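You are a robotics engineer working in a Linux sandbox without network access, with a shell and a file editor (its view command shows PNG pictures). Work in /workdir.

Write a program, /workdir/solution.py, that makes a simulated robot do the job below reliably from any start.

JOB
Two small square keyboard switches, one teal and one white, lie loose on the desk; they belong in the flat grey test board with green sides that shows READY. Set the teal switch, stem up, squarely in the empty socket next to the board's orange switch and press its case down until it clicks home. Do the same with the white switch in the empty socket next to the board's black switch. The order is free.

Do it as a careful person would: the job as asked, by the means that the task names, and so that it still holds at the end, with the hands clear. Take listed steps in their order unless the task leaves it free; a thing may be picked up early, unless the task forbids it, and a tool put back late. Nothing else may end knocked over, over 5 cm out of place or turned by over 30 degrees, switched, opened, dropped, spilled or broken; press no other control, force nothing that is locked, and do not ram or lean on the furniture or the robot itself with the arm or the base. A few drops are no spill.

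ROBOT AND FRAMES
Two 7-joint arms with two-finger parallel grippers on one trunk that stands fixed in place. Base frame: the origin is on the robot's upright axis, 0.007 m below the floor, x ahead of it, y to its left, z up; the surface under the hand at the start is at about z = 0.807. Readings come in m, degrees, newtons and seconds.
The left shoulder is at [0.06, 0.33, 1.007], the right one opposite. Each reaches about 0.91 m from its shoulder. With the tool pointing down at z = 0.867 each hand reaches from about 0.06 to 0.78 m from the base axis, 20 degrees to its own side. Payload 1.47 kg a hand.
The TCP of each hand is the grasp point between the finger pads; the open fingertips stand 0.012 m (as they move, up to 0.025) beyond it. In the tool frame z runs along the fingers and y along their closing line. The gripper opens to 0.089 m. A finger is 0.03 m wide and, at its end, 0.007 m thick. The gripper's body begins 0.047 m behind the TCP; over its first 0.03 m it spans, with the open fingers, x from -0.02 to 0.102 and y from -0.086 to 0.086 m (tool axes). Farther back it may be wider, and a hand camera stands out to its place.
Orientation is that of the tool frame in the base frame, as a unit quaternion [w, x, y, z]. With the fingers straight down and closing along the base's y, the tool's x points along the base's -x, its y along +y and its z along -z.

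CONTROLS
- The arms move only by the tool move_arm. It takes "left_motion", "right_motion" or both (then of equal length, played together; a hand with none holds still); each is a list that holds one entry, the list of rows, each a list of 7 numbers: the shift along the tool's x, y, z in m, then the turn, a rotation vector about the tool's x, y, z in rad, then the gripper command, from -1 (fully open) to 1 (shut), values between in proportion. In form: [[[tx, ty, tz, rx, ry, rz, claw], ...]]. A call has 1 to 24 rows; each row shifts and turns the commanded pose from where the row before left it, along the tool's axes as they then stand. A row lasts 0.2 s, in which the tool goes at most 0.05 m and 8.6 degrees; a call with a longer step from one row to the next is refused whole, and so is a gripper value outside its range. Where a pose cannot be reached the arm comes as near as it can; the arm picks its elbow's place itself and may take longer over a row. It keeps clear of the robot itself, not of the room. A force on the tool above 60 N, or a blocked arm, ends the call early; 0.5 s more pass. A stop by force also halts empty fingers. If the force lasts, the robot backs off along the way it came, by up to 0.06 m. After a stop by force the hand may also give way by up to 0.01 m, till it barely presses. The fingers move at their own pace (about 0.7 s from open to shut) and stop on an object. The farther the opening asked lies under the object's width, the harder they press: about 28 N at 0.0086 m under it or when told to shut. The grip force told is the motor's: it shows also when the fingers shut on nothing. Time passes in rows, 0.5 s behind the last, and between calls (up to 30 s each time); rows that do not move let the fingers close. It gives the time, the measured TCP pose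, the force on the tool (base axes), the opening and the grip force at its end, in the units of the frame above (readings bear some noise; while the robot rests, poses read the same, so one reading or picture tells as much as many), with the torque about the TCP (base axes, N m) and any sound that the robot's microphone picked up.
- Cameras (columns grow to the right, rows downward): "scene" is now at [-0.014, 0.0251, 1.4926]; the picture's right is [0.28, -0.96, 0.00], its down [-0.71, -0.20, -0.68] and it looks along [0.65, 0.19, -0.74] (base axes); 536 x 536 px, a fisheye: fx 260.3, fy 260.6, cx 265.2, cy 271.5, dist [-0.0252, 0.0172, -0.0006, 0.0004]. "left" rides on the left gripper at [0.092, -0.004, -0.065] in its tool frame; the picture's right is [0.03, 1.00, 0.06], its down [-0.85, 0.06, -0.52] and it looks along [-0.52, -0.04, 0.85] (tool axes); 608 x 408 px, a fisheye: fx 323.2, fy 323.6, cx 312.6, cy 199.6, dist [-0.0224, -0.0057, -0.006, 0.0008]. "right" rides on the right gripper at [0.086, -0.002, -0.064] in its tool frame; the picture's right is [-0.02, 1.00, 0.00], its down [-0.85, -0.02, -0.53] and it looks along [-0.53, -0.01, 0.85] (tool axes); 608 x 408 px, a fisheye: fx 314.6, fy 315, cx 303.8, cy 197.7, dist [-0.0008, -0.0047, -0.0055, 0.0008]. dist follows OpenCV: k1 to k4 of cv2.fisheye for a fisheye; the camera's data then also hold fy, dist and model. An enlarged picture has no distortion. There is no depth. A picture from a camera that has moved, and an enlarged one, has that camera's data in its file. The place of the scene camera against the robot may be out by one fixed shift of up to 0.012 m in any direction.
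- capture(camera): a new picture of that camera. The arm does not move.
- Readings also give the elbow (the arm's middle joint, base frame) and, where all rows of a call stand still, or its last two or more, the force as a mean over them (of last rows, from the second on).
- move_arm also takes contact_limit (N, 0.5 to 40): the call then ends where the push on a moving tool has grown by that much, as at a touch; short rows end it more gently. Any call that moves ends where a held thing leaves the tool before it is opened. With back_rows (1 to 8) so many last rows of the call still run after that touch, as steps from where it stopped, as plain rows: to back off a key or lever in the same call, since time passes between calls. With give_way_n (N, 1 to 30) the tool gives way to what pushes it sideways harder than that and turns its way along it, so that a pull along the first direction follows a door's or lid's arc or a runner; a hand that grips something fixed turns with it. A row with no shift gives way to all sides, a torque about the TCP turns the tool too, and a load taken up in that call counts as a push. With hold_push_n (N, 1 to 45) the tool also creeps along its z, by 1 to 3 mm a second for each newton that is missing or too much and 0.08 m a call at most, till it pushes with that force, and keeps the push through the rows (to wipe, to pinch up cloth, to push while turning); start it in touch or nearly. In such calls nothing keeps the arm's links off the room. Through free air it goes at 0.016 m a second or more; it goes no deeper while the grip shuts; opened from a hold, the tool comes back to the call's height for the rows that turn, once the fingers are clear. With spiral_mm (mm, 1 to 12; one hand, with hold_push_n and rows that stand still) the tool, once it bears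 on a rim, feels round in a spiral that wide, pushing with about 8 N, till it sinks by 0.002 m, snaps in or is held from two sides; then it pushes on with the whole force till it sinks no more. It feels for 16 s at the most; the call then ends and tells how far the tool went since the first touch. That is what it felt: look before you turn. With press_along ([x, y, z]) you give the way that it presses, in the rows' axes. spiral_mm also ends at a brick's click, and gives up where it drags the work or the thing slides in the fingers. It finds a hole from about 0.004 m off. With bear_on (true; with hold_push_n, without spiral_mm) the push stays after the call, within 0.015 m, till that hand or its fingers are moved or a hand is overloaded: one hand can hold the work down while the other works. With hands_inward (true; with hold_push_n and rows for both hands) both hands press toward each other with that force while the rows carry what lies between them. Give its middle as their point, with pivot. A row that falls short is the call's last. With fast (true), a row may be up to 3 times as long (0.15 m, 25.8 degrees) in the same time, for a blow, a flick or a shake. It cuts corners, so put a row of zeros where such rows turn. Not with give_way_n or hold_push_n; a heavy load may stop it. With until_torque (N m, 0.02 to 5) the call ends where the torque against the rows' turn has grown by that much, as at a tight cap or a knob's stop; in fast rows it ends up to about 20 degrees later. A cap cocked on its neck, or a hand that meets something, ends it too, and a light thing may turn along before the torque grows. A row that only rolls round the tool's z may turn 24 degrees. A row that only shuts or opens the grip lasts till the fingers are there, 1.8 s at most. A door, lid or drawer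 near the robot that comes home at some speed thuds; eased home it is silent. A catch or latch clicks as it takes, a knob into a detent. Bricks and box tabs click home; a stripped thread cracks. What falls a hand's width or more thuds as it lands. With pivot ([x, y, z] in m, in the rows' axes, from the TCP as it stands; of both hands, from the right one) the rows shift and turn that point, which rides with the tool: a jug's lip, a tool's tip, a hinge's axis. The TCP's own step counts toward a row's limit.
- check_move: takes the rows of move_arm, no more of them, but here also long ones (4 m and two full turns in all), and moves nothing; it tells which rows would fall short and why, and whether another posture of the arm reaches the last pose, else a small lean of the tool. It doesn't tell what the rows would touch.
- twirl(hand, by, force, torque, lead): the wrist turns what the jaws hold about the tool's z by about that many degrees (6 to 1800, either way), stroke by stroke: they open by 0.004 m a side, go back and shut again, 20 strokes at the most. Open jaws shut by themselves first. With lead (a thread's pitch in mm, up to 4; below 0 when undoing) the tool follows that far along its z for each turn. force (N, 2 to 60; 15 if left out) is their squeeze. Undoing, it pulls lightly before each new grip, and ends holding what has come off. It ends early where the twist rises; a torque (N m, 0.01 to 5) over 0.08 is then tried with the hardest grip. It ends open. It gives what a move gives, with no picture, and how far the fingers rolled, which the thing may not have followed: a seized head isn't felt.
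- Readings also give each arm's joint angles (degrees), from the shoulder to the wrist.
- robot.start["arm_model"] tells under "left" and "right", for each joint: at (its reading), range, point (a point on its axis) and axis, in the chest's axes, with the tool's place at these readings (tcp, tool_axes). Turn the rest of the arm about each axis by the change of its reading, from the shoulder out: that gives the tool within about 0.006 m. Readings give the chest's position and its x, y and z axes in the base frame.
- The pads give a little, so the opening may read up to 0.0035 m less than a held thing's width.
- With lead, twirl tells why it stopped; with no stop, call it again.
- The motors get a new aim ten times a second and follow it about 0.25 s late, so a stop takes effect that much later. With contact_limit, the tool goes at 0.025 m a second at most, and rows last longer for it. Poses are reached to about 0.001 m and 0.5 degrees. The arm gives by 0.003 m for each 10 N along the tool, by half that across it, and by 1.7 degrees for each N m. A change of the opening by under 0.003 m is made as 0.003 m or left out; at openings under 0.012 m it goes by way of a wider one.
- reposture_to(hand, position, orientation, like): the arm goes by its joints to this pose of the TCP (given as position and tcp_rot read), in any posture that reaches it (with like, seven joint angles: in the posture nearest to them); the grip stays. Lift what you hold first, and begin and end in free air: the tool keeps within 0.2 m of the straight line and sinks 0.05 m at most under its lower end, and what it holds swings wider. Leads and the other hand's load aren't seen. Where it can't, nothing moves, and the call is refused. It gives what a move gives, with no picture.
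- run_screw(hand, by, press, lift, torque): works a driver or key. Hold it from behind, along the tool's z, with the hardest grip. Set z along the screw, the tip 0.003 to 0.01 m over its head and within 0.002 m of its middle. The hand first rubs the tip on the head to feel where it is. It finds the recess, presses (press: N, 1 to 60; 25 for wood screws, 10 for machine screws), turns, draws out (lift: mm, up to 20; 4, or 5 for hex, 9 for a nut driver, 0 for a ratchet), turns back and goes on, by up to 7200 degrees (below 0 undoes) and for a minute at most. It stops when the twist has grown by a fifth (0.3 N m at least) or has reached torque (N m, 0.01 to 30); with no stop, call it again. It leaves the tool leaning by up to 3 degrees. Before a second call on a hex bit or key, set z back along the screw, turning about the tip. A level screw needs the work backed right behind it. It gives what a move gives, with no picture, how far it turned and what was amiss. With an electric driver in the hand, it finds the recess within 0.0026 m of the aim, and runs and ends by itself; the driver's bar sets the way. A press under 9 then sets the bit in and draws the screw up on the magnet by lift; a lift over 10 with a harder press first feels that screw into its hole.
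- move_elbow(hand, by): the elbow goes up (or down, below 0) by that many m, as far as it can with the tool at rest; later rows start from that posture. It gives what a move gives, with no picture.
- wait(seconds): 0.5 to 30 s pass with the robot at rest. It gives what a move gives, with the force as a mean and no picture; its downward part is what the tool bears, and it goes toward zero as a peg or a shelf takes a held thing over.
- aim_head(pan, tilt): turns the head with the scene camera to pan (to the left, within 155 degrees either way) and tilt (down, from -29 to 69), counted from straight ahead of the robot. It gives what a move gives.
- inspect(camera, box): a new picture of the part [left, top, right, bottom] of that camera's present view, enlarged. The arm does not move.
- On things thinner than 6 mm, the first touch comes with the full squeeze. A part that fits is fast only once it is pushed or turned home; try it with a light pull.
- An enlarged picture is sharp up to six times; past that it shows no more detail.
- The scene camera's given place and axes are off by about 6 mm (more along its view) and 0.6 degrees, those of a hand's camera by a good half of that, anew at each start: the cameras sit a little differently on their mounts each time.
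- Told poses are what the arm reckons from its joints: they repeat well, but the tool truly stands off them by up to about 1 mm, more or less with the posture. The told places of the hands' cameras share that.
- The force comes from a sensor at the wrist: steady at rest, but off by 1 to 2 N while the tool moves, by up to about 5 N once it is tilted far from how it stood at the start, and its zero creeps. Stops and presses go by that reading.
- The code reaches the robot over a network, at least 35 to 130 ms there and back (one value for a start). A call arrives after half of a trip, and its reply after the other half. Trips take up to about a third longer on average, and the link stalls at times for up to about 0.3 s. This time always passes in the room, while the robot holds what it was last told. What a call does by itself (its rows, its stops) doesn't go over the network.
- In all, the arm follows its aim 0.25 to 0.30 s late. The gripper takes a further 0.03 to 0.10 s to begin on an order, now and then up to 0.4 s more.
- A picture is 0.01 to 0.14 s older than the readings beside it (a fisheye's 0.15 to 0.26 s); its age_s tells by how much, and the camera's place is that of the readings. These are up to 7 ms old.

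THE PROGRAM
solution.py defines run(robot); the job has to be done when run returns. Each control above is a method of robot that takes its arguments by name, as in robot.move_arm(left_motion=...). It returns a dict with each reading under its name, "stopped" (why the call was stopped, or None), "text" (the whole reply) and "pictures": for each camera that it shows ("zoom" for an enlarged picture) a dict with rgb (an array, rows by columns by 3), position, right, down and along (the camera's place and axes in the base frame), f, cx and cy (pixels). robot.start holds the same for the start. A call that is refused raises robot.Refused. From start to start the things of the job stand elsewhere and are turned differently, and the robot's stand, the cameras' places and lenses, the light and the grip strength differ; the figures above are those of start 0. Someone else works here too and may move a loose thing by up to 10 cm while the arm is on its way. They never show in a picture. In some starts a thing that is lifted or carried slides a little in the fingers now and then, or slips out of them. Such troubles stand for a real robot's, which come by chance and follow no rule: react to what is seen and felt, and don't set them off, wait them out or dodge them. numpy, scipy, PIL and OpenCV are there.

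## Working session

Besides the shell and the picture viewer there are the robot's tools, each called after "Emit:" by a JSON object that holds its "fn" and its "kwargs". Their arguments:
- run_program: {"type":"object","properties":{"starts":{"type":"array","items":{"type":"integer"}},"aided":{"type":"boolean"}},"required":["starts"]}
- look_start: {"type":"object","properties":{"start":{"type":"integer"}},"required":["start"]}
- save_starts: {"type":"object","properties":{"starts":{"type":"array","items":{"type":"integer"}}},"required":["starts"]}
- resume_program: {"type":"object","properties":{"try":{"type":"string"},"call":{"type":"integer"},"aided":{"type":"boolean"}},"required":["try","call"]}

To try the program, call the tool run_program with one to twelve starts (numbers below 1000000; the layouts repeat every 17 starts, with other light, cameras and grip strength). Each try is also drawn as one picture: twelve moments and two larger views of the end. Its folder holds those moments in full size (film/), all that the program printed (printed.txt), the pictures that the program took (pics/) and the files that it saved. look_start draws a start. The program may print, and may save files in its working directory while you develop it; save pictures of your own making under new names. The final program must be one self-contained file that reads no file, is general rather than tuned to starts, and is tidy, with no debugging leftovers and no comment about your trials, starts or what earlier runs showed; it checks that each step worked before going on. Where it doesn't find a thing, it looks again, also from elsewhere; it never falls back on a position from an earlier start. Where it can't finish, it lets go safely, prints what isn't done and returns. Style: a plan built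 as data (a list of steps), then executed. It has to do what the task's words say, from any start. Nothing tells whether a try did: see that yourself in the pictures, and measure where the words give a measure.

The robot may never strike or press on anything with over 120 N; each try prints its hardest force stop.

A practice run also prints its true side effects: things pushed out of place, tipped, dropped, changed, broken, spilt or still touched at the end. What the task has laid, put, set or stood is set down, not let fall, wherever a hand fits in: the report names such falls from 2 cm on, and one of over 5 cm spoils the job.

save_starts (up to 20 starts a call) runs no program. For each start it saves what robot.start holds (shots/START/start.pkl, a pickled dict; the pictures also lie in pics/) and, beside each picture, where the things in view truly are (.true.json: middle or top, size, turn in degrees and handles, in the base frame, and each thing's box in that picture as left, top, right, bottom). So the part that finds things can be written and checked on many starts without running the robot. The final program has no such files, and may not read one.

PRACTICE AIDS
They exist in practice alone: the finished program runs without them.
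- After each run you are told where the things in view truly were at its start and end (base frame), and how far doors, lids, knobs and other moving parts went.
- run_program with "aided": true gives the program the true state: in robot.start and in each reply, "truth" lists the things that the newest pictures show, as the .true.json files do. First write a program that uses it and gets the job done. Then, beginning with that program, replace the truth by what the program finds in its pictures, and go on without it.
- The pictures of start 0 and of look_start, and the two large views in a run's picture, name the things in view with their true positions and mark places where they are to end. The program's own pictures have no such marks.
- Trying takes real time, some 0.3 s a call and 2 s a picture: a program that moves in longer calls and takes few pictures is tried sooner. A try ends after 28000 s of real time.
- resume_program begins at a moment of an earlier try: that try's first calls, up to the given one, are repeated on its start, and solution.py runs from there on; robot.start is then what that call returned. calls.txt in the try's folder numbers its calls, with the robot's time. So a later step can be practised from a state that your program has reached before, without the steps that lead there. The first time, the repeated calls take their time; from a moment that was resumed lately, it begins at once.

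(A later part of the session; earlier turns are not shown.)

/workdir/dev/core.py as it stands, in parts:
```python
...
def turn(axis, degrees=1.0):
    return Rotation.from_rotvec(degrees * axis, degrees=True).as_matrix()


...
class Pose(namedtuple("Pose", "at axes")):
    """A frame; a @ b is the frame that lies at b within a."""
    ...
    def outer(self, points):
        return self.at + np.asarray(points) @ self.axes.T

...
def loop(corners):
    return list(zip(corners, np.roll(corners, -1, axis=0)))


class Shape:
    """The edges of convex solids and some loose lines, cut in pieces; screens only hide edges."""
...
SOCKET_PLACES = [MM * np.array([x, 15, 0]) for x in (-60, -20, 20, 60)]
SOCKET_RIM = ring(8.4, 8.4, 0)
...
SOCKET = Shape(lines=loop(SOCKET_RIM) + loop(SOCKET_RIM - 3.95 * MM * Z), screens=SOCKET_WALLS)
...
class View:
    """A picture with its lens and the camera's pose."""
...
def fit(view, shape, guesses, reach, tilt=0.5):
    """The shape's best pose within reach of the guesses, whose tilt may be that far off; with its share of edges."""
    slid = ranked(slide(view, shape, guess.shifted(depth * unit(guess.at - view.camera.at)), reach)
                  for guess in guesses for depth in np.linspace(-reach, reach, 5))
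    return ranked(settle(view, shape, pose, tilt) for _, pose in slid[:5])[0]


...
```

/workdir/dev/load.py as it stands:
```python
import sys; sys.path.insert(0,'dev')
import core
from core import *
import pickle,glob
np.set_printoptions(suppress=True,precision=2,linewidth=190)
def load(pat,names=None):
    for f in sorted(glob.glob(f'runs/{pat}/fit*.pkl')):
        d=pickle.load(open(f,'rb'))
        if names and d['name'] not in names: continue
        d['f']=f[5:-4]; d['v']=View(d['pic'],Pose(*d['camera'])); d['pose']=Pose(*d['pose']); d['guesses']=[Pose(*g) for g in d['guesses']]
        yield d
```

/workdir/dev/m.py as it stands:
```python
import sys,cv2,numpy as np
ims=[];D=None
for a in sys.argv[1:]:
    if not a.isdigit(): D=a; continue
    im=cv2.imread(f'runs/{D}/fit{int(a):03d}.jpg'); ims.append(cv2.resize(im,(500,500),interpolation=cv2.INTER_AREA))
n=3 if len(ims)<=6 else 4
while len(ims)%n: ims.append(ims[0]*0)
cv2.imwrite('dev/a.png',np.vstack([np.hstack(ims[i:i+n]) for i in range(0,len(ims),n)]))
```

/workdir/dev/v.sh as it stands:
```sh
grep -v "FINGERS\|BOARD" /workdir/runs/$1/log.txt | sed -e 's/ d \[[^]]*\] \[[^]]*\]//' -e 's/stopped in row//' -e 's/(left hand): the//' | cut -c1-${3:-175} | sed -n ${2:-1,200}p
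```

Emit:
{"fn": "resume_program", "kwargs": {"try": "019_start41", "call": 357, "aided": true}}

```text
start 41: the program ran to its end; ended at 1132 s after 303 calls; force stops 0; side effects: none; picture: runs/020_start41/film.png
truly, at the start (base frame, m): hot-swap board middle [0.448, -0.06, 0.816], turned -34.0 degrees; hot-swap switch middle [0.473, -0.059, 0.831], turned -34.0 degrees; hot-swap switch middle [0.44, -0.037, 0.831], turned -34.0 degrees; hot-swap board test button middle [0.484, -0.115, 0.828], slid to -0.0 (shut 0.0, open 0.002); mouse middle [0.552, 0.372, 0.829], turned -96.0 degrees; mouse scroll wheel middle [0.581, 0.362, 0.836], turned to 0.0 degrees (shut 0.0, open 360.0); desk keyboard second control key middle [0.528, 0.516, 0.836], slid to -0.0 (shut 0.0, open 0.004); desk keyboard menu key middle [0.524, 0.54, 0.836], slid to -0.0 (shut 0.0, open 0.004); desk keyboard second shift key middle [0.544, 0.533, 0.835], slid to -0.0 (shut 0.0, open 0.004); desk keyboard enter key middle [0.564, 0.531, 0.835], slid to -0.0 (shut 0.0, open 0.004); desk keyboard backslash key middle [0.584, 0.527, 0.836], slid to -0.0 (shut 0.0, open 0.004); desk keyboard function key middle [0.521, 0.564, 0.836], slid to -0.0 (shut 0.0, open 0.004); desk keyboard backspace key middle [0.602, 0.534, 0.836], slid to -0.0 (shut 0.0, open 0.004); hot-swap switch middle [0.523, 0.137, 0.814], turned -83.0 degrees; desk keyboard slash key middle [0.54, 0.568, 0.835], slid to -0.0 (shut 0.0, open 0.004); desk keyboard close-bracket key middle [0.58, 0.55, 0.836], slid to -0.0 (shut 0.0, open 0.004)
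truly, at the end (base frame, m): hot-swap board middle [0.428, -0.038, 0.818], turned -33.0 degrees; computer glass door middle [0.566, -0.402, 0.931], turned to 0.0 degrees (shut 0.0, open 100.0); desk standing height button middle [0.278, -0.173, 0.745], slid to -0.0 (shut 0.0, open 0.002); mouse middle [0.552, 0.372, 0.831], turned -96.0 degrees; desk sitting height button middle [0.275, -0.144, 0.745], slid to -0.0 (shut 0.0, open 0.002); mouse scroll wheel middle [0.581, 0.362, 0.838], turned to 0.0 degrees (shut 0.0, open 360.0); desk keyboard second control key middle [0.528, 0.516, 0.838], slid to -0.0 (shut 0.0, open 0.004); hot-swap board test button middle [0.465, -0.092, 0.83], slid to -0.0 (shut 0.0, open 0.002); desk down button middle [0.272, -0.115, 0.745], slid to -0.0 (shut 0.0, open 0.002); desk keyboard menu key middle [0.524, 0.54, 0.838], slid to -0.0 (shut 0.0, open 0.004); desk keyboard second shift key middle [0.544, 0.533, 0.837], slid to -0.0 (shut 0.0, open 0.004); desk keyboard function key middle [0.521, 0.564, 0.838], slid to -0.0 (shut 0.0, open 0.004); desk up button middle [0.269, -0.086, 0.745], slid to -0.0 (shut 0.0, open 0.002); wrist rest middle [0.409, 0.632, 0.82], turned -82.0 degrees; hot-swap switch middle [0.386, 0.007, 0.833], turned 57.0 degrees; desk keyboard enter key middle [0.564, 0.531, 0.837], slid to -0.0 (shut 0.0, open 0.004)
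truly, parts that move: hot-swap board test button slides from 0 (shut) to 2 (open) mm: -0 at the start, -0 to -0 on the way, -0 at the end; mouse scroll wheel turns from 0 (shut) to 360 (open) degrees: 0 at the start, 0 to 0 on the way, 0 at the end; desk keyboard second control key slides from 0 (shut) to 4 (open) mm: -0 at the start, -0 to -0 on the way, -0 at the end; desk keyboard menu key slides from 0 (shut) to 4 (open) mm: -0 at the start, -0 to -0 on the way, -0 at the end; desk keyboard second shift key slides from 0 (shut) to 4 (open) mm: -0 at the start, -0 to -0 on the way, -0 at the end; desk keyboard enter key slides from 0 (shut) to 4 (open) mm: -0 at the start, -0 to -0 on the way, -0 at the end; desk keyboard backslash key slides from 0 (shut) to 4 (open) mm: -0 at the start, -0 to -0 on the way, -0 at the end; desk keyboard function key slides from 0 (shut) to 4 (open) mm: -0 at the start, -0 to -0 on the way, -0 at the end
Could not press the teal switch home: it did not click
Could not find the board: it slipped out of the fingers
Could not press the teal switch home: it did not click
Could not free the hand: it slipped out of the fingers
Could not press the teal switch home: it did not click
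Could not find the board: it slipped out of the fingers
Could not press the teal switch home: it did not click
Could not find the board: it slipped out of the fingers
Could not press the teal switch home: it did not click
Could not press the teal switch home: it did not click
Could not press the teal switch home: it did not click
NOT done (it is inserted): seating the teal switch next to the orange one.
Done: seating the white switch next to the black one.
time 1131.8 fits 99
```

```bash
cd /workdir; sh dev/v.sh 020_start41 8,42 200; grep -A8 "STEP press" runs/014_start36/log.txt | cut -c1-150
```

```text
  fit3 SWITCH 0.32 at [836.2  38.2 835.5] yaw 7.4 tilt 105.6 err [340.9 119.6   1.3] yaw 9.4 truetilt 90
  fit4 SWITCH 0.30 at [873.2  21.1 837.6] yaw -28.0 tilt 122.3 err [377.1 100.4   1.2] yaw -26.0 truetilt 90
  fit5 SWITCH 0.98 at [406.3 -12.1 823.2] yaw 55.5 tilt 0.3 err [0.3 0.9 0.4] yaw -0.5 truetilt 0
  fit6 SWITCH 0.28 at [511.2 -85.  804.3] yaw 33.7 tilt 4.3 err [  8.5  -5.5 -19.5] yaw 35.7 truetilt 90
  fit7 SWITCH 0.38 at [505.8 -82.6 823.5] yaw -36.6 tilt 157.0 err [  5.1  -4.9 -16. ] yaw -34.6 truetilt 90
  fit8 SWITCH 0.92 at [510.7 -79.9 832.8] yaw 176.9 tilt 90.4 err [-0.5  0.4  0.8] yaw -1.1 truetilt 90
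STEP stand the teal switch up
STEP choose a grip on the teal switch
  WAY left cost 61 effort 61 from [406.3 -12.3 854.9] yaw 56 tilt 180 to [406.6 -12.5 857.4] yaw 55 tilt 180; switch tilt 0 -> 0
STEP go to the teal switch
    17 l 7  555.0 [0.4065, -0.0124, 0.9101] F [0.5, 0.6, 0.1] w 0.034 0.2 J [27, 8, 18, 118, -3, 56, -77]  
    18 l 3  556.1 [0.4065, -0.0121, 0.8952] F [0.5, 0.5, 0.1] w 0.034 0.0 J [27, 9, 18, 119, -4, 53, -77]  
  fit10 SWITCH 0.90 at [405.4 -12.5 822.7] yaw 55.5 tilt 0.5 err [-0.6  0.5 -0.1] yaw -0.5 truetilt 0
STEP press the teal switch home
    23 l 4  559.9 [0.4045, -0.0129, 0.8705] F [0.4, 0.7, 0.0] w 0.008 0.0 J [27, 11, 18, 121, -5, 49, -76]  
    24 l 11 CL 562.2 [0.4051, -0.0126, 0.8599] F [0.4, 0.6, 0.4] w 0.008 0.1 J [27, 12, 18, 122, -5, 47, -76]  9  force on the tool changed by as much as was asked; the c 
    25 l 8  564.3 [0.4071, -0.0146, 0.8596] F [0.4, 1.1, 10.4] w 0.0041 13.6 J [27, 12, 18, 122, -6, 47, -76]  
    26 l 8  566.5 [0.4076, -0.0154, 0.8599] F [-2.0, 4.3, 21.1] w 0.0041 13.4 J [27, 12, 18, 122, -6, 46, -75]  
    27 l 8  568.7 [0.4091, -0.0171, 0.8595] F [-2.3, 4.0, 28.1] w 0.0041 13.5 J [28, 12, 18, 122, -6, 46, -75]  
    28 l 8  570.9 [0.4095, -0.0174, 0.8595] F [-5.4, 5.7, 35.6] w 0.0041 13.0 J [27, 12, 18, 122, -6, 46, -75]  
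    29 l 8  573.0 [0.411, -0.0191, 0.8596] F [-6.1, 7.7, 45.1] w 0.0041 13.3 J [28, 12, 18, 121, -6, 46, -75]  
    30 l 8  575.2 [0.4042, -0.0111, 0.8596] F [0.9, -0.4, 2.5] w 0.0041 14.0 J [27, 11, 18, 122, -6, 47, -76]  
SETBACK press the teal switch home it did not click
    31 l 4  576.6 [0.4034, -0.0109, 0.8903] F [0.5, 0.6, -2.6] w 0.0041 13.8 J [27, 8, 19, 120, -4, 52, -77]  
STEP find the board
    32 l 4  577.6 [0.4039, -0.0114, 0.9068] F [0.3, 0.7, -0.4] w 0.0069 0.1 J [27, 7, 19, 119, -4, 54, -77]  4  held thing left the tool; the commanded pose is now the  
SETBACK find the board it slipped out of the fingers
STEP find the board
    33 l 2  578.6 [0.4041, -0.0113, 0.9102] F [0.5, 0.7, -0.3] w 0.0069 0.0 J [26, 7, 19, 119, -3, 55, -77]  
    34 l 6  580.3 [0.4172, -0.0584, 1.0195] F [0.6, 0.4, -0.4] w 0.0336 0.1 J [27, 10, 22, 96, -4, 74, -105]  
STEP find the teal switch
    39 l 5  584.8 [0.3757, -0.0121, 1.0191] F [0.5, 0.6, -0.1] w 0.0336 0.1 J [25, -3, 22, 111, 1, 71, -108]  
  fit12 SWITCH 0.65 at [401.8  -8.7 823.1] yaw 55.5 tilt 1.1 err [1.7 0.2 0.3] yaw 0.5 truetilt 0
  fit13 SWITCH 0.51 at [394.4 -11.3 845.5] yaw 54.3 tilt 159.5 err [-2.9 -1.5  6.9] yaw -0.7 truetilt 0
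  fit14 SWITCH 0.48 at [394.2 -11.3 846.1] yaw -32.3 tilt 160.0 err [-3.1 -1.7  7.4] yaw 2.7 truetilt 0
STEP press the teal switch home
    33 l 8  41.6 [0.3485, 0.1078, 0.8408] F [-0.8, 1.7, 12.4] w 0.0148 27.8  
    34 l 8  43.8 [0.3487, 0.1081, 0.8398] F [-4.8, 4.0, 20.1] w 0.0148 27.7  snap
    35 l 8  46.0 [0.3459, 0.1104, 0.8399] F [0.8, -0.4, 0.4] w 0.0148 28.0  
STEP release and check the teal switch
    36 l 1  47.0 [0.3457, 0.1104, 0.8399] F [0.1, 0.1, -0.1] w 0.0241 0.0  
    37 l 4  48.5 [0.3464, 0.1102, 0.8751] F [0.2, 0.0, 0.2] w 0.0241 0.1  
  fit8 SWITCH 0.87 at [347.  110.5 807.5] yaw -11.2 tilt 0.1 d [-1.5  1.3 -1.4] [-0.  -0.1  0.4] err [ 1.   0.4 -0.3] yaw -0.2 truetilt 0
STEP find the board
--
STEP press the white switch home
    70 l 8  86.1 [0.3239, -0.0085, 0.8403] F [-1.4, 3.1, 11.8] w 0.0148 28.0  
    71 l 8  88.3 [0.3242, -0.0087, 0.8401] F [-4.4, 5.4, 21.4] w 0.0148 27.7  
    72 l 8  90.5 [0.3241, -0.0091, 0.8393] F [-5.0, 8.2, 29.1] w 0.0148 27.7  snap
    73 l 8  92.8 [0.3209, -0.004, 0.8393] F [0.7, -0.8, 0.5] w 0.0148 28.3  
STEP release and check the white switch
    74 l 1  93.8 [0.322, -0.0042, 0.8393] F [0.3, 0.4, 0.0] w 0.0241 0.0  
    75 l 4  95.2 [0.3212, -0.0044, 0.8757] F [0.1, 0.1, 0.3] w 0.0241 0.1  
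  fit16 SWITCH 0.80 at [321.   -4.6 807.9] yaw -11.3 tilt 0.2 d [-2.7  2.7 -0.8] [-0.   0.4 -0.1] err [ 1.  -0.6  0.1] yaw -0.3 truetilt 0
```

```bash
cd /workdir; grep -h "HELD_SWITCH" runs/01[469]*/log.txt runs/02*/log.txt | sed -e 's/at \[[^]]*\]//' -e 's/  */ /g' | cut -c1-140; grep -A16 "STEP set the white" runs/019_start48/log.txt | head -12 | cut -c1-170
```

```text
 fit7 HELD_SWITCH 0.93 yaw -16.5 tilt 0.1 d [-0. 0.4 0. ] [-0. 0.2 -0.3] err [0.7 0.3 0.2] yaw 0.5 truetilt 0
 fit20 HELD_SWITCH 0.86 yaw -17.0 tilt 0.9 d [-0.3 0.9 0.4] [ 0.4 0.6 -0.5] err [1.1 0.2 0.2] yaw 0.0 truetilt 1
 fit12 HELD_SWITCH 0.94 yaw 18.2 tilt 0.1 d [-0.1 -0.5 0. ] [ 0. 0.1 -0.3] err [-0.3 -0.4 0.5] yaw 0.2 truetilt 1
 fit7 HELD_SWITCH 0.83 yaw -11.6 tilt 0.2 d [-0.3 0.3 0.3] [-0.2 0.2 0. ] err [ 0.4 0.1 -0.1] yaw 0.4 truetilt 0
 fit15 HELD_SWITCH 0.77 yaw -11.6 tilt 0.3 d [-0.3 -0. 0.4] [-0. 0.4 -0.2] err [ 1.3 -0.2 -1. ] yaw 0.4 truetilt 0
 fit7 HELD_SWITCH 0.81 yaw -18.8 tilt 0.3 d [-0.1 -0. 0. ] [0.1 0.2 0. ] err [-0.5 1. 0.7] yaw 0.2 truetilt 0
 fit9 HELD_SWITCH 0.75 yaw -18.4 tilt 0.1 d [ 0. -0. -0.1] [-0.1 0. -0.1] err [0. 0.8 0.3] yaw -0.4 truetilt 0
 fit17 HELD_SWITCH 0.80 yaw -17.8 tilt 0.5 d [-0.3 -0.1 0.4] [-0.1 0.6 0.5] err [ 0. -0.4 0.6] yaw 0.2 truetilt 1
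 fit7 HELD_SWITCH 0.94 yaw 33.2 tilt 0.2 d [-0.1 -0.3 0.1] [ 0.1 0.1 -0.1] err [-0.3 -0. 0.7] yaw 0.2 truetilt 0
 fit15 HELD_SWITCH 0.86 yaw 33.4 tilt 0.2 d [-0.1 -0.2 0.3] [-0. 0.3 -0.1] err [ 0.5 -0.3 0.3] yaw 0.4 truetilt 1
 fit7 HELD_SWITCH 0.85 yaw 17.7 tilt 0.4 d [-0.2 0.2 0.2] [-0.1 0.2 -0. ] err [-0.3 0.1 0.2] yaw -0.3 truetilt 0
 fit15 HELD_SWITCH 0.84 yaw 17.1 tilt 0.6 d [-0.2 0. 0.3] [ 0. 0.5 -0.1] err [ 0.4 0.6 -0.1] yaw 0.1 truetilt 1
 fit9 HELD_SWITCH 0.91 yaw 39.7 tilt 0.4 d [-0.2 -0.8 0.1] [0.1 0.2 0.1] err [-0.5 -0.2 0.6] yaw -0.3 truetilt 1
 fit17 HELD_SWITCH 0.87 yaw 39.7 tilt 0.6 d [-0.3 0.4 0.5] [0.3 0.4 0.1] err [0.4 0.3 0.1] yaw -0.3 truetilt 1
 fit64 HELD_SWITCH 0.93 yaw 18.8 tilt 0.1 d [-0.3 0.2 -0.8] [0.1 0.1 0.1] err [-0.3 -0.3 -0.2] yaw -0.2 truetilt 1
 fit9 HELD_SWITCH 0.95 yaw 15.2 tilt 0.3 d [-0.1 -0.3 0. ] [0.3 0.2 0.2] err [-1.2 -0.2 1.3] yaw 0.2 truetilt 0
 fit17 HELD_SWITCH 0.93 yaw 15.0 tilt 0.5 d [-0.3 -0.1 -0.9] [ 0.1 0.5 -0. ] err [ 0.8 0.3 -0.8] yaw -0.0 truetilt 1
 fit77 HELD_SWITCH 0.95 yaw 55.7 tilt 0.1 d [-0. -0.2 -0. ] [0.1 0.2 0. ] err [ 0.1 0.2 -1.1] yaw -0.3 truetilt 1
 fit74 HELD_SWITCH 0.91 yaw -7.7 tilt 0.3 d [ 0.2 -0.5 0. ] [ 0. -0. 0.1] err [ 0.6 -0.3 -0.5] yaw 0.3 truetilt 0
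 fit116 HELD_SWITCH 0.84 yaw -7.8 tilt 0.2 d [-0.1 0.3 0. ] [-0. 0. 0.1] err [0.5 0.2 0.2] yaw 0.2 truetilt 0
 fit58 HELD_SWITCH 0.94 yaw -16.3 tilt 0.3 d [-0.2 0.1 0.1] [-0.3 0.3 0. ] err [ 0.5 0.4 -0.7] yaw -0.3 truetilt 1
 fit97 HELD_SWITCH 0.90 yaw 57.2 tilt 0.1 d [ 0. 0.6 -2.4] [-0. 0.2 0. ] err [-0.8 -0.1 -1. ] yaw 0.2 truetilt 1
STEP set the white switch in its socket
    229 l 4  316.2 [0.607, 0.109, 0.8784] F [-0.4, 0.0, 0.0] w 0.0148 21.1 J [19, 27, 3, 96, -2, 57, -165]  
DROP 1 [ 39.5 -56.9   0. ] -18.979990620364205
    230 l 14  318.2 [0.6417, 0.0426, 0.8778] F [-0.1, -0.5, 0.4] w 0.0 15.6 J [24, 44, 0, 68, 7, 72, -140] stopped in row 7 (left hand): the held thing left the tool; the
SETBACK set the white switch in its socket it slipped out of the fingers
    231 l 1  319.2 [0.642, 0.0426, 0.8776] F [-0.1, -0.1, 0.1] w 0.0249 0.2 J [24, 44, 0, 68, 7, 71, -140]  
    232 l 3  320.4 [0.6419, 0.043, 0.892] F [-0.2, 0.0, 0.4] w 0.0249 0.2 J [24, 43, 0, 67, 6, 73, -140]  
STEP find the board
    233 l 4  321.8 [0.6418, 0.0429, 0.9099] F [0.2, 0.4, 0.4] w 0.0249 0.0 J [24, 42, 1, 65, 6, 76, -140]  
    234 l 9  324.2 [0.5645, -0.0784, 1.0195] F [-0.1, -0.1, 0.3] w 0.0339 0.1 J [39, 41, 0, 50, 0, 89, -116]  
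  fit65 BOARD 0.85 at [623.8 -91.1 826.5] yaw 73.5 tilt 0.4 d [0.  0.7 6.5] [-0.2 -0.3  1.5] err [ 1.8  0.9 -0.5] yaw 0.5
STEP find the white switch
```

```bash
cd /workdir; grep -A16 "STEP set the teal" runs/014_start38/log.txt | cut -c1-200; grep -h SOCKET runs/01[469]*/log.txt runs/02*/log.txt | sed -e 's/at \[[^]]*\]//' -e 's/  */ /g' | awk '{print $3}' | sort | tr '\n' ' '
```

```text
STEP set the teal switch in its socket
    26 l 4  31.0 [0.5329, 0.1645, 0.88] F [0.0, -0.1, -0.2] w 0.0149 26.2  
    27 l 17  35.1 [0.3991, -0.0666, 0.8789] F [0.1, 0.2, -0.1] w 0.0149 25.7  
  fit6 SOCKET 0.75 at [399.9 -66.5 825. ] yaw -18.4 tilt 1.6 d [ 1.1  0.4 -2. ] [ 1.  -1.3  0.4] err [ 1.6  0.4 -2. ] yaw 0.6
  fit7 HELD_SWITCH 0.81 at [398.5 -66.  846.5] yaw -18.8 tilt 0.3 d [-0.1 -0.   0. ] [0.1 0.2 0. ] err [-0.5  1.   0.7] yaw 0.2 truetilt 0
    30 l 4  37.8 [0.4002, -0.0664, 0.8611] F [0.0, -0.1, -0.2] w 0.0149 26.0  
    31 l 7 CL 39.2 [0.4, -0.0663, 0.8598] F [0.0, 0.2, 0.2] w 0.0149 26.2 stopped in row 4 (left hand): the force on the tool changed by as much as was asked; the c 
    32 l 4  40.6 [0.4007, -0.0664, 0.8778] F [0.1, 0.2, -0.2] w 0.0149 25.5  
  fit8 SOCKET 0.88 at [398.2 -66.3 827.9] yaw -18.6 tilt 0.6 d [-1.7 -0.3  2.9] [ 0.2 -0.5 -0.3] err [-0.1  0.6  0.9] yaw 0.4
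  fit9 HELD_SWITCH 0.75 at [400.1 -66.2 845.1] yaw -18.4 tilt 0.1 d [ 0.  -0.  -0.1] [-0.1  0.  -0.1] err [0.  0.8 0.3] yaw -0.4 truetilt 0
    35 l 3  43.2 [0.399, -0.0667, 0.8646] F [0.0, 0.0, 0.0] w 0.0149 26.3  
    36 l 7 CL 45.1 [0.399, -0.0664, 0.8565] F [-0.1, -0.4, -1.6] w 0.0149 25.7 stopped in row 7 (left hand): the force on the tool changed by as much as was asked; the c snap
STEP press the teal switch home
    37 l 8  47.4 [0.3991, -0.0666, 0.8566] F [-0.2, -0.3, 0.3] w 0.0149 25.8  
STEP release and check the teal switch
    38 l 1  48.5 [0.3992, -0.0666, 0.8566] F [0.0, -0.2, 0.1] w 0.0239 0.0  
    39 l 4  50.0 [0.399, -0.0662, 0.8915] F [0.2, 0.0, -0.3] w 0.0239 0.2  
0.66 0.74 0.75 0.79 0.79 0.80 0.83 0.84 0.87 0.88 0.88 0.88 0.88 0.89 0.89 0.89 0.90 0.91 0.93 0.96 1.00 1.00 
```

```bash
cd /workdir; grep SOCKET runs/01[0-9]*/log.txt runs/02*/log.txt | awk '$4<0.8' | cut -c1-190; python3 dev/m.py $(grep SOCKET runs/01[4-9]*/log.txt runs/02*/log.txt | awk '$4<0.805{split($1,a,"/"); print a[2], substr($2,4)}')
```

```text
runs/010_start0/log.txt:  fit7 SOCKET 0.78 at [354.8 -43.4 826.7] yaw 39.4 tilt 0.5 d [-0.8  0.   0.1] [ 0.1 -0.5 -0.2] err [ 0.7  0.7 -0.3] yaw 0.4
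runs/010_start0/log.txt:  fit18 SOCKET 0.78 at [278.7  49.1 826.8] yaw 39.8 tilt 0.3 d [-0.6  0.7 -0.2] [ 0.2 -0.2  0. ] err [ 0.7  0.8 -0.2] yaw -0.2
runs/010_start13/log.txt:  fit40 SOCKET 0.78 at [567.3 -61.3 820.1] yaw -34.8 tilt 0.8 d [-1.2 -2.1 -0.2] [-0.2 -0.7 -0.2] err [-0.8 -1.1  0.1] yaw 0.2
runs/011_start13/log.txt:  fit33 SOCKET 0.77 at [565.8 -62.4 819.9] yaw -34.6 tilt 0.3 d [-0.9 -1.  -0.3] [-0.2 -0.3 -0.2] err [ 0.6 -0.5 -0.1] yaw -0.6
runs/014_start35/log.txt:  fit11 SOCKET 0.79 at [426.2   1.5 815.4] yaw 18.3 tilt 1.1 d [-1.4  0.8  0.2] [-0.6 -0.9 -0.5] err [ 0.5 -0.1  0.4] yaw -0.7
runs/014_start38/log.txt:  fit6 SOCKET 0.75 at [399.9 -66.5 825. ] yaw -18.4 tilt 1.6 d [ 1.1  0.4 -2. ] [ 1.  -1.3  0.4] err [ 1.6  0.4 -2. ] yaw 0.6
runs/016_start37/log.txt:  fit8 SOCKET 0.66 at [485.7 -93.1 817.9] yaw 14.8 tilt 1.2 d [ 4.1 -1.8 -2. ] [-0.2  1.2 -0.2] err [-1.3 -0.2  1.9] yaw -0.2
runs/016_start37/log.txt:  fit16 SOCKET 0.74 at [456.2  23.  816.3] yaw 14.8 tilt 0.6 d [-0.1  0.3 -0.8] [-0.5 -0.3 -0.3] err [ 0.2 -0.1 -0.7] yaw -0.2
runs/018_start35/log.txt:  fit13 SOCKET 0.76 at [426.2   1.9 815.2] yaw 18.8 tilt 1.0 d [-1.6  0.4 -0. ] [-0.2 -1.  -0. ] err [0.5 0.3 0.2] yaw -0.2
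runs/018_start35/log.txt:  fit21 SOCKET 0.77 at [ 464.4 -110.7  815.2] yaw 18.7 tilt 1.1 d [-2.5 -0.1 -0.2] [-0.2 -1.1 -0. ] err [0.7 0.2 0.2] yaw -0.3
runs/019_start43/log.txt:  fit115 SOCKET 0.79 at [551.8  21.6 815.3] yaw -7.8 tilt 0.7 d [-2.3  0.8 -0.3] [-0.1 -0.7  0.1] err [0.3 0.1 0.3] yaw 0.2
```

View /workdir/dev/a.png

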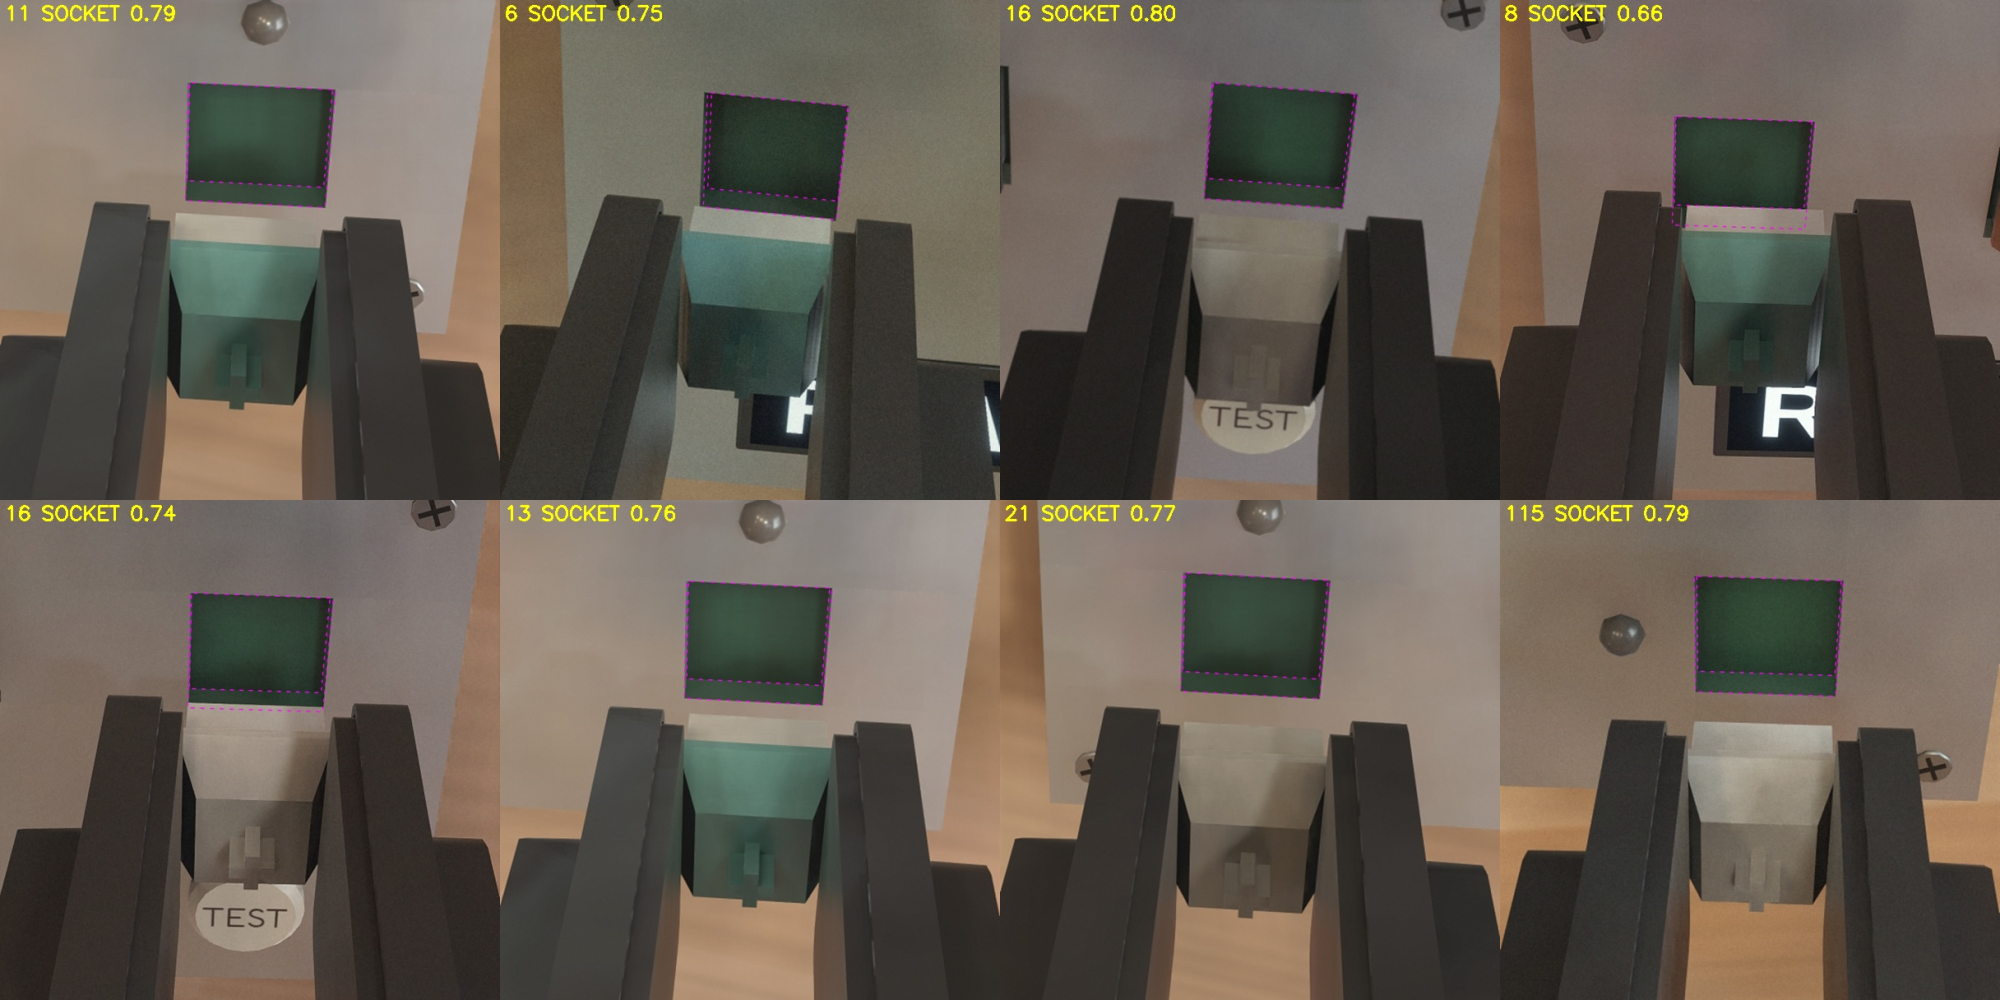

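```bash
cd /workdir; cat > dev/t7.py <<'E'
from load import *
import subprocess
RIM=Shape(lines=loop(SOCKET_RIM))
fs=subprocess.check_output("grep SOCKET runs/01[0-9]*/log.txt runs/02*/log.txt | awk '{split($1,a,\"/\"); print a[2], substr($2,4)}'",shell=True).decode().split('\n')[:-1]
E=[]
for l in fs:
    r,n=l.split()
    try: d=pickle.load(open(f'runs/{r}/fit{int(n):03d}.pkl','rb'))
    except Exception: continue
    v=View(d['pic'],Pose(*d['camera']))
    bo=[t for t in d['truth'] if t['name']=='hot-swap board'][0]
    B=Pose(np.array(bo['centre'])+.01*Z,turn(Z,bo['yaw']))
    g=Pose(*d['guesses'][0]); c=min(B.outer(SOCKET_PLACES),key=lambda p:np.linalg.norm(p-g.at))
    row=[]
    for sh in (SOCKET,RIM):
        s,p=fit(v,sh,[g],.008); row+=[s,*((p.at-c)@g.axes*1000)]
    E.append(row)
    if abs(np.array(row[1:4])-row[5:8]).max()>.5 or row[4]<.9: print(r,n,np.array(row))
E=np.array(E); print(len(E),E.mean(0),E.std(0))
E
python3 dev/t7.py
```

```text
014_start35 11 [ 0.79  0.45 -0.27  0.35  1.    0.87 -0.23 -0.22]
014_start38 6 [ 0.75  1.41  0.89 -1.96  1.   -0.41  0.75  0.58]
014_start40 6 [ 0.93  0.18  0.92 -0.11  1.    0.77  1.01 -0.91]
016_start37 16 [ 0.74  0.21 -0.15 -0.74  1.    0.33 -0.11 -1.42]
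020_start41 96 [ 0.87  0.39  0.6  -0.84  1.    0.8   0.65 -1.38]
40 [ 0.85  0.24 -0.03  0.29  1.    0.33 -0.03  0.18] [0.08 0.67 0.6  0.61 0.02 0.66 0.6  0.62]
```

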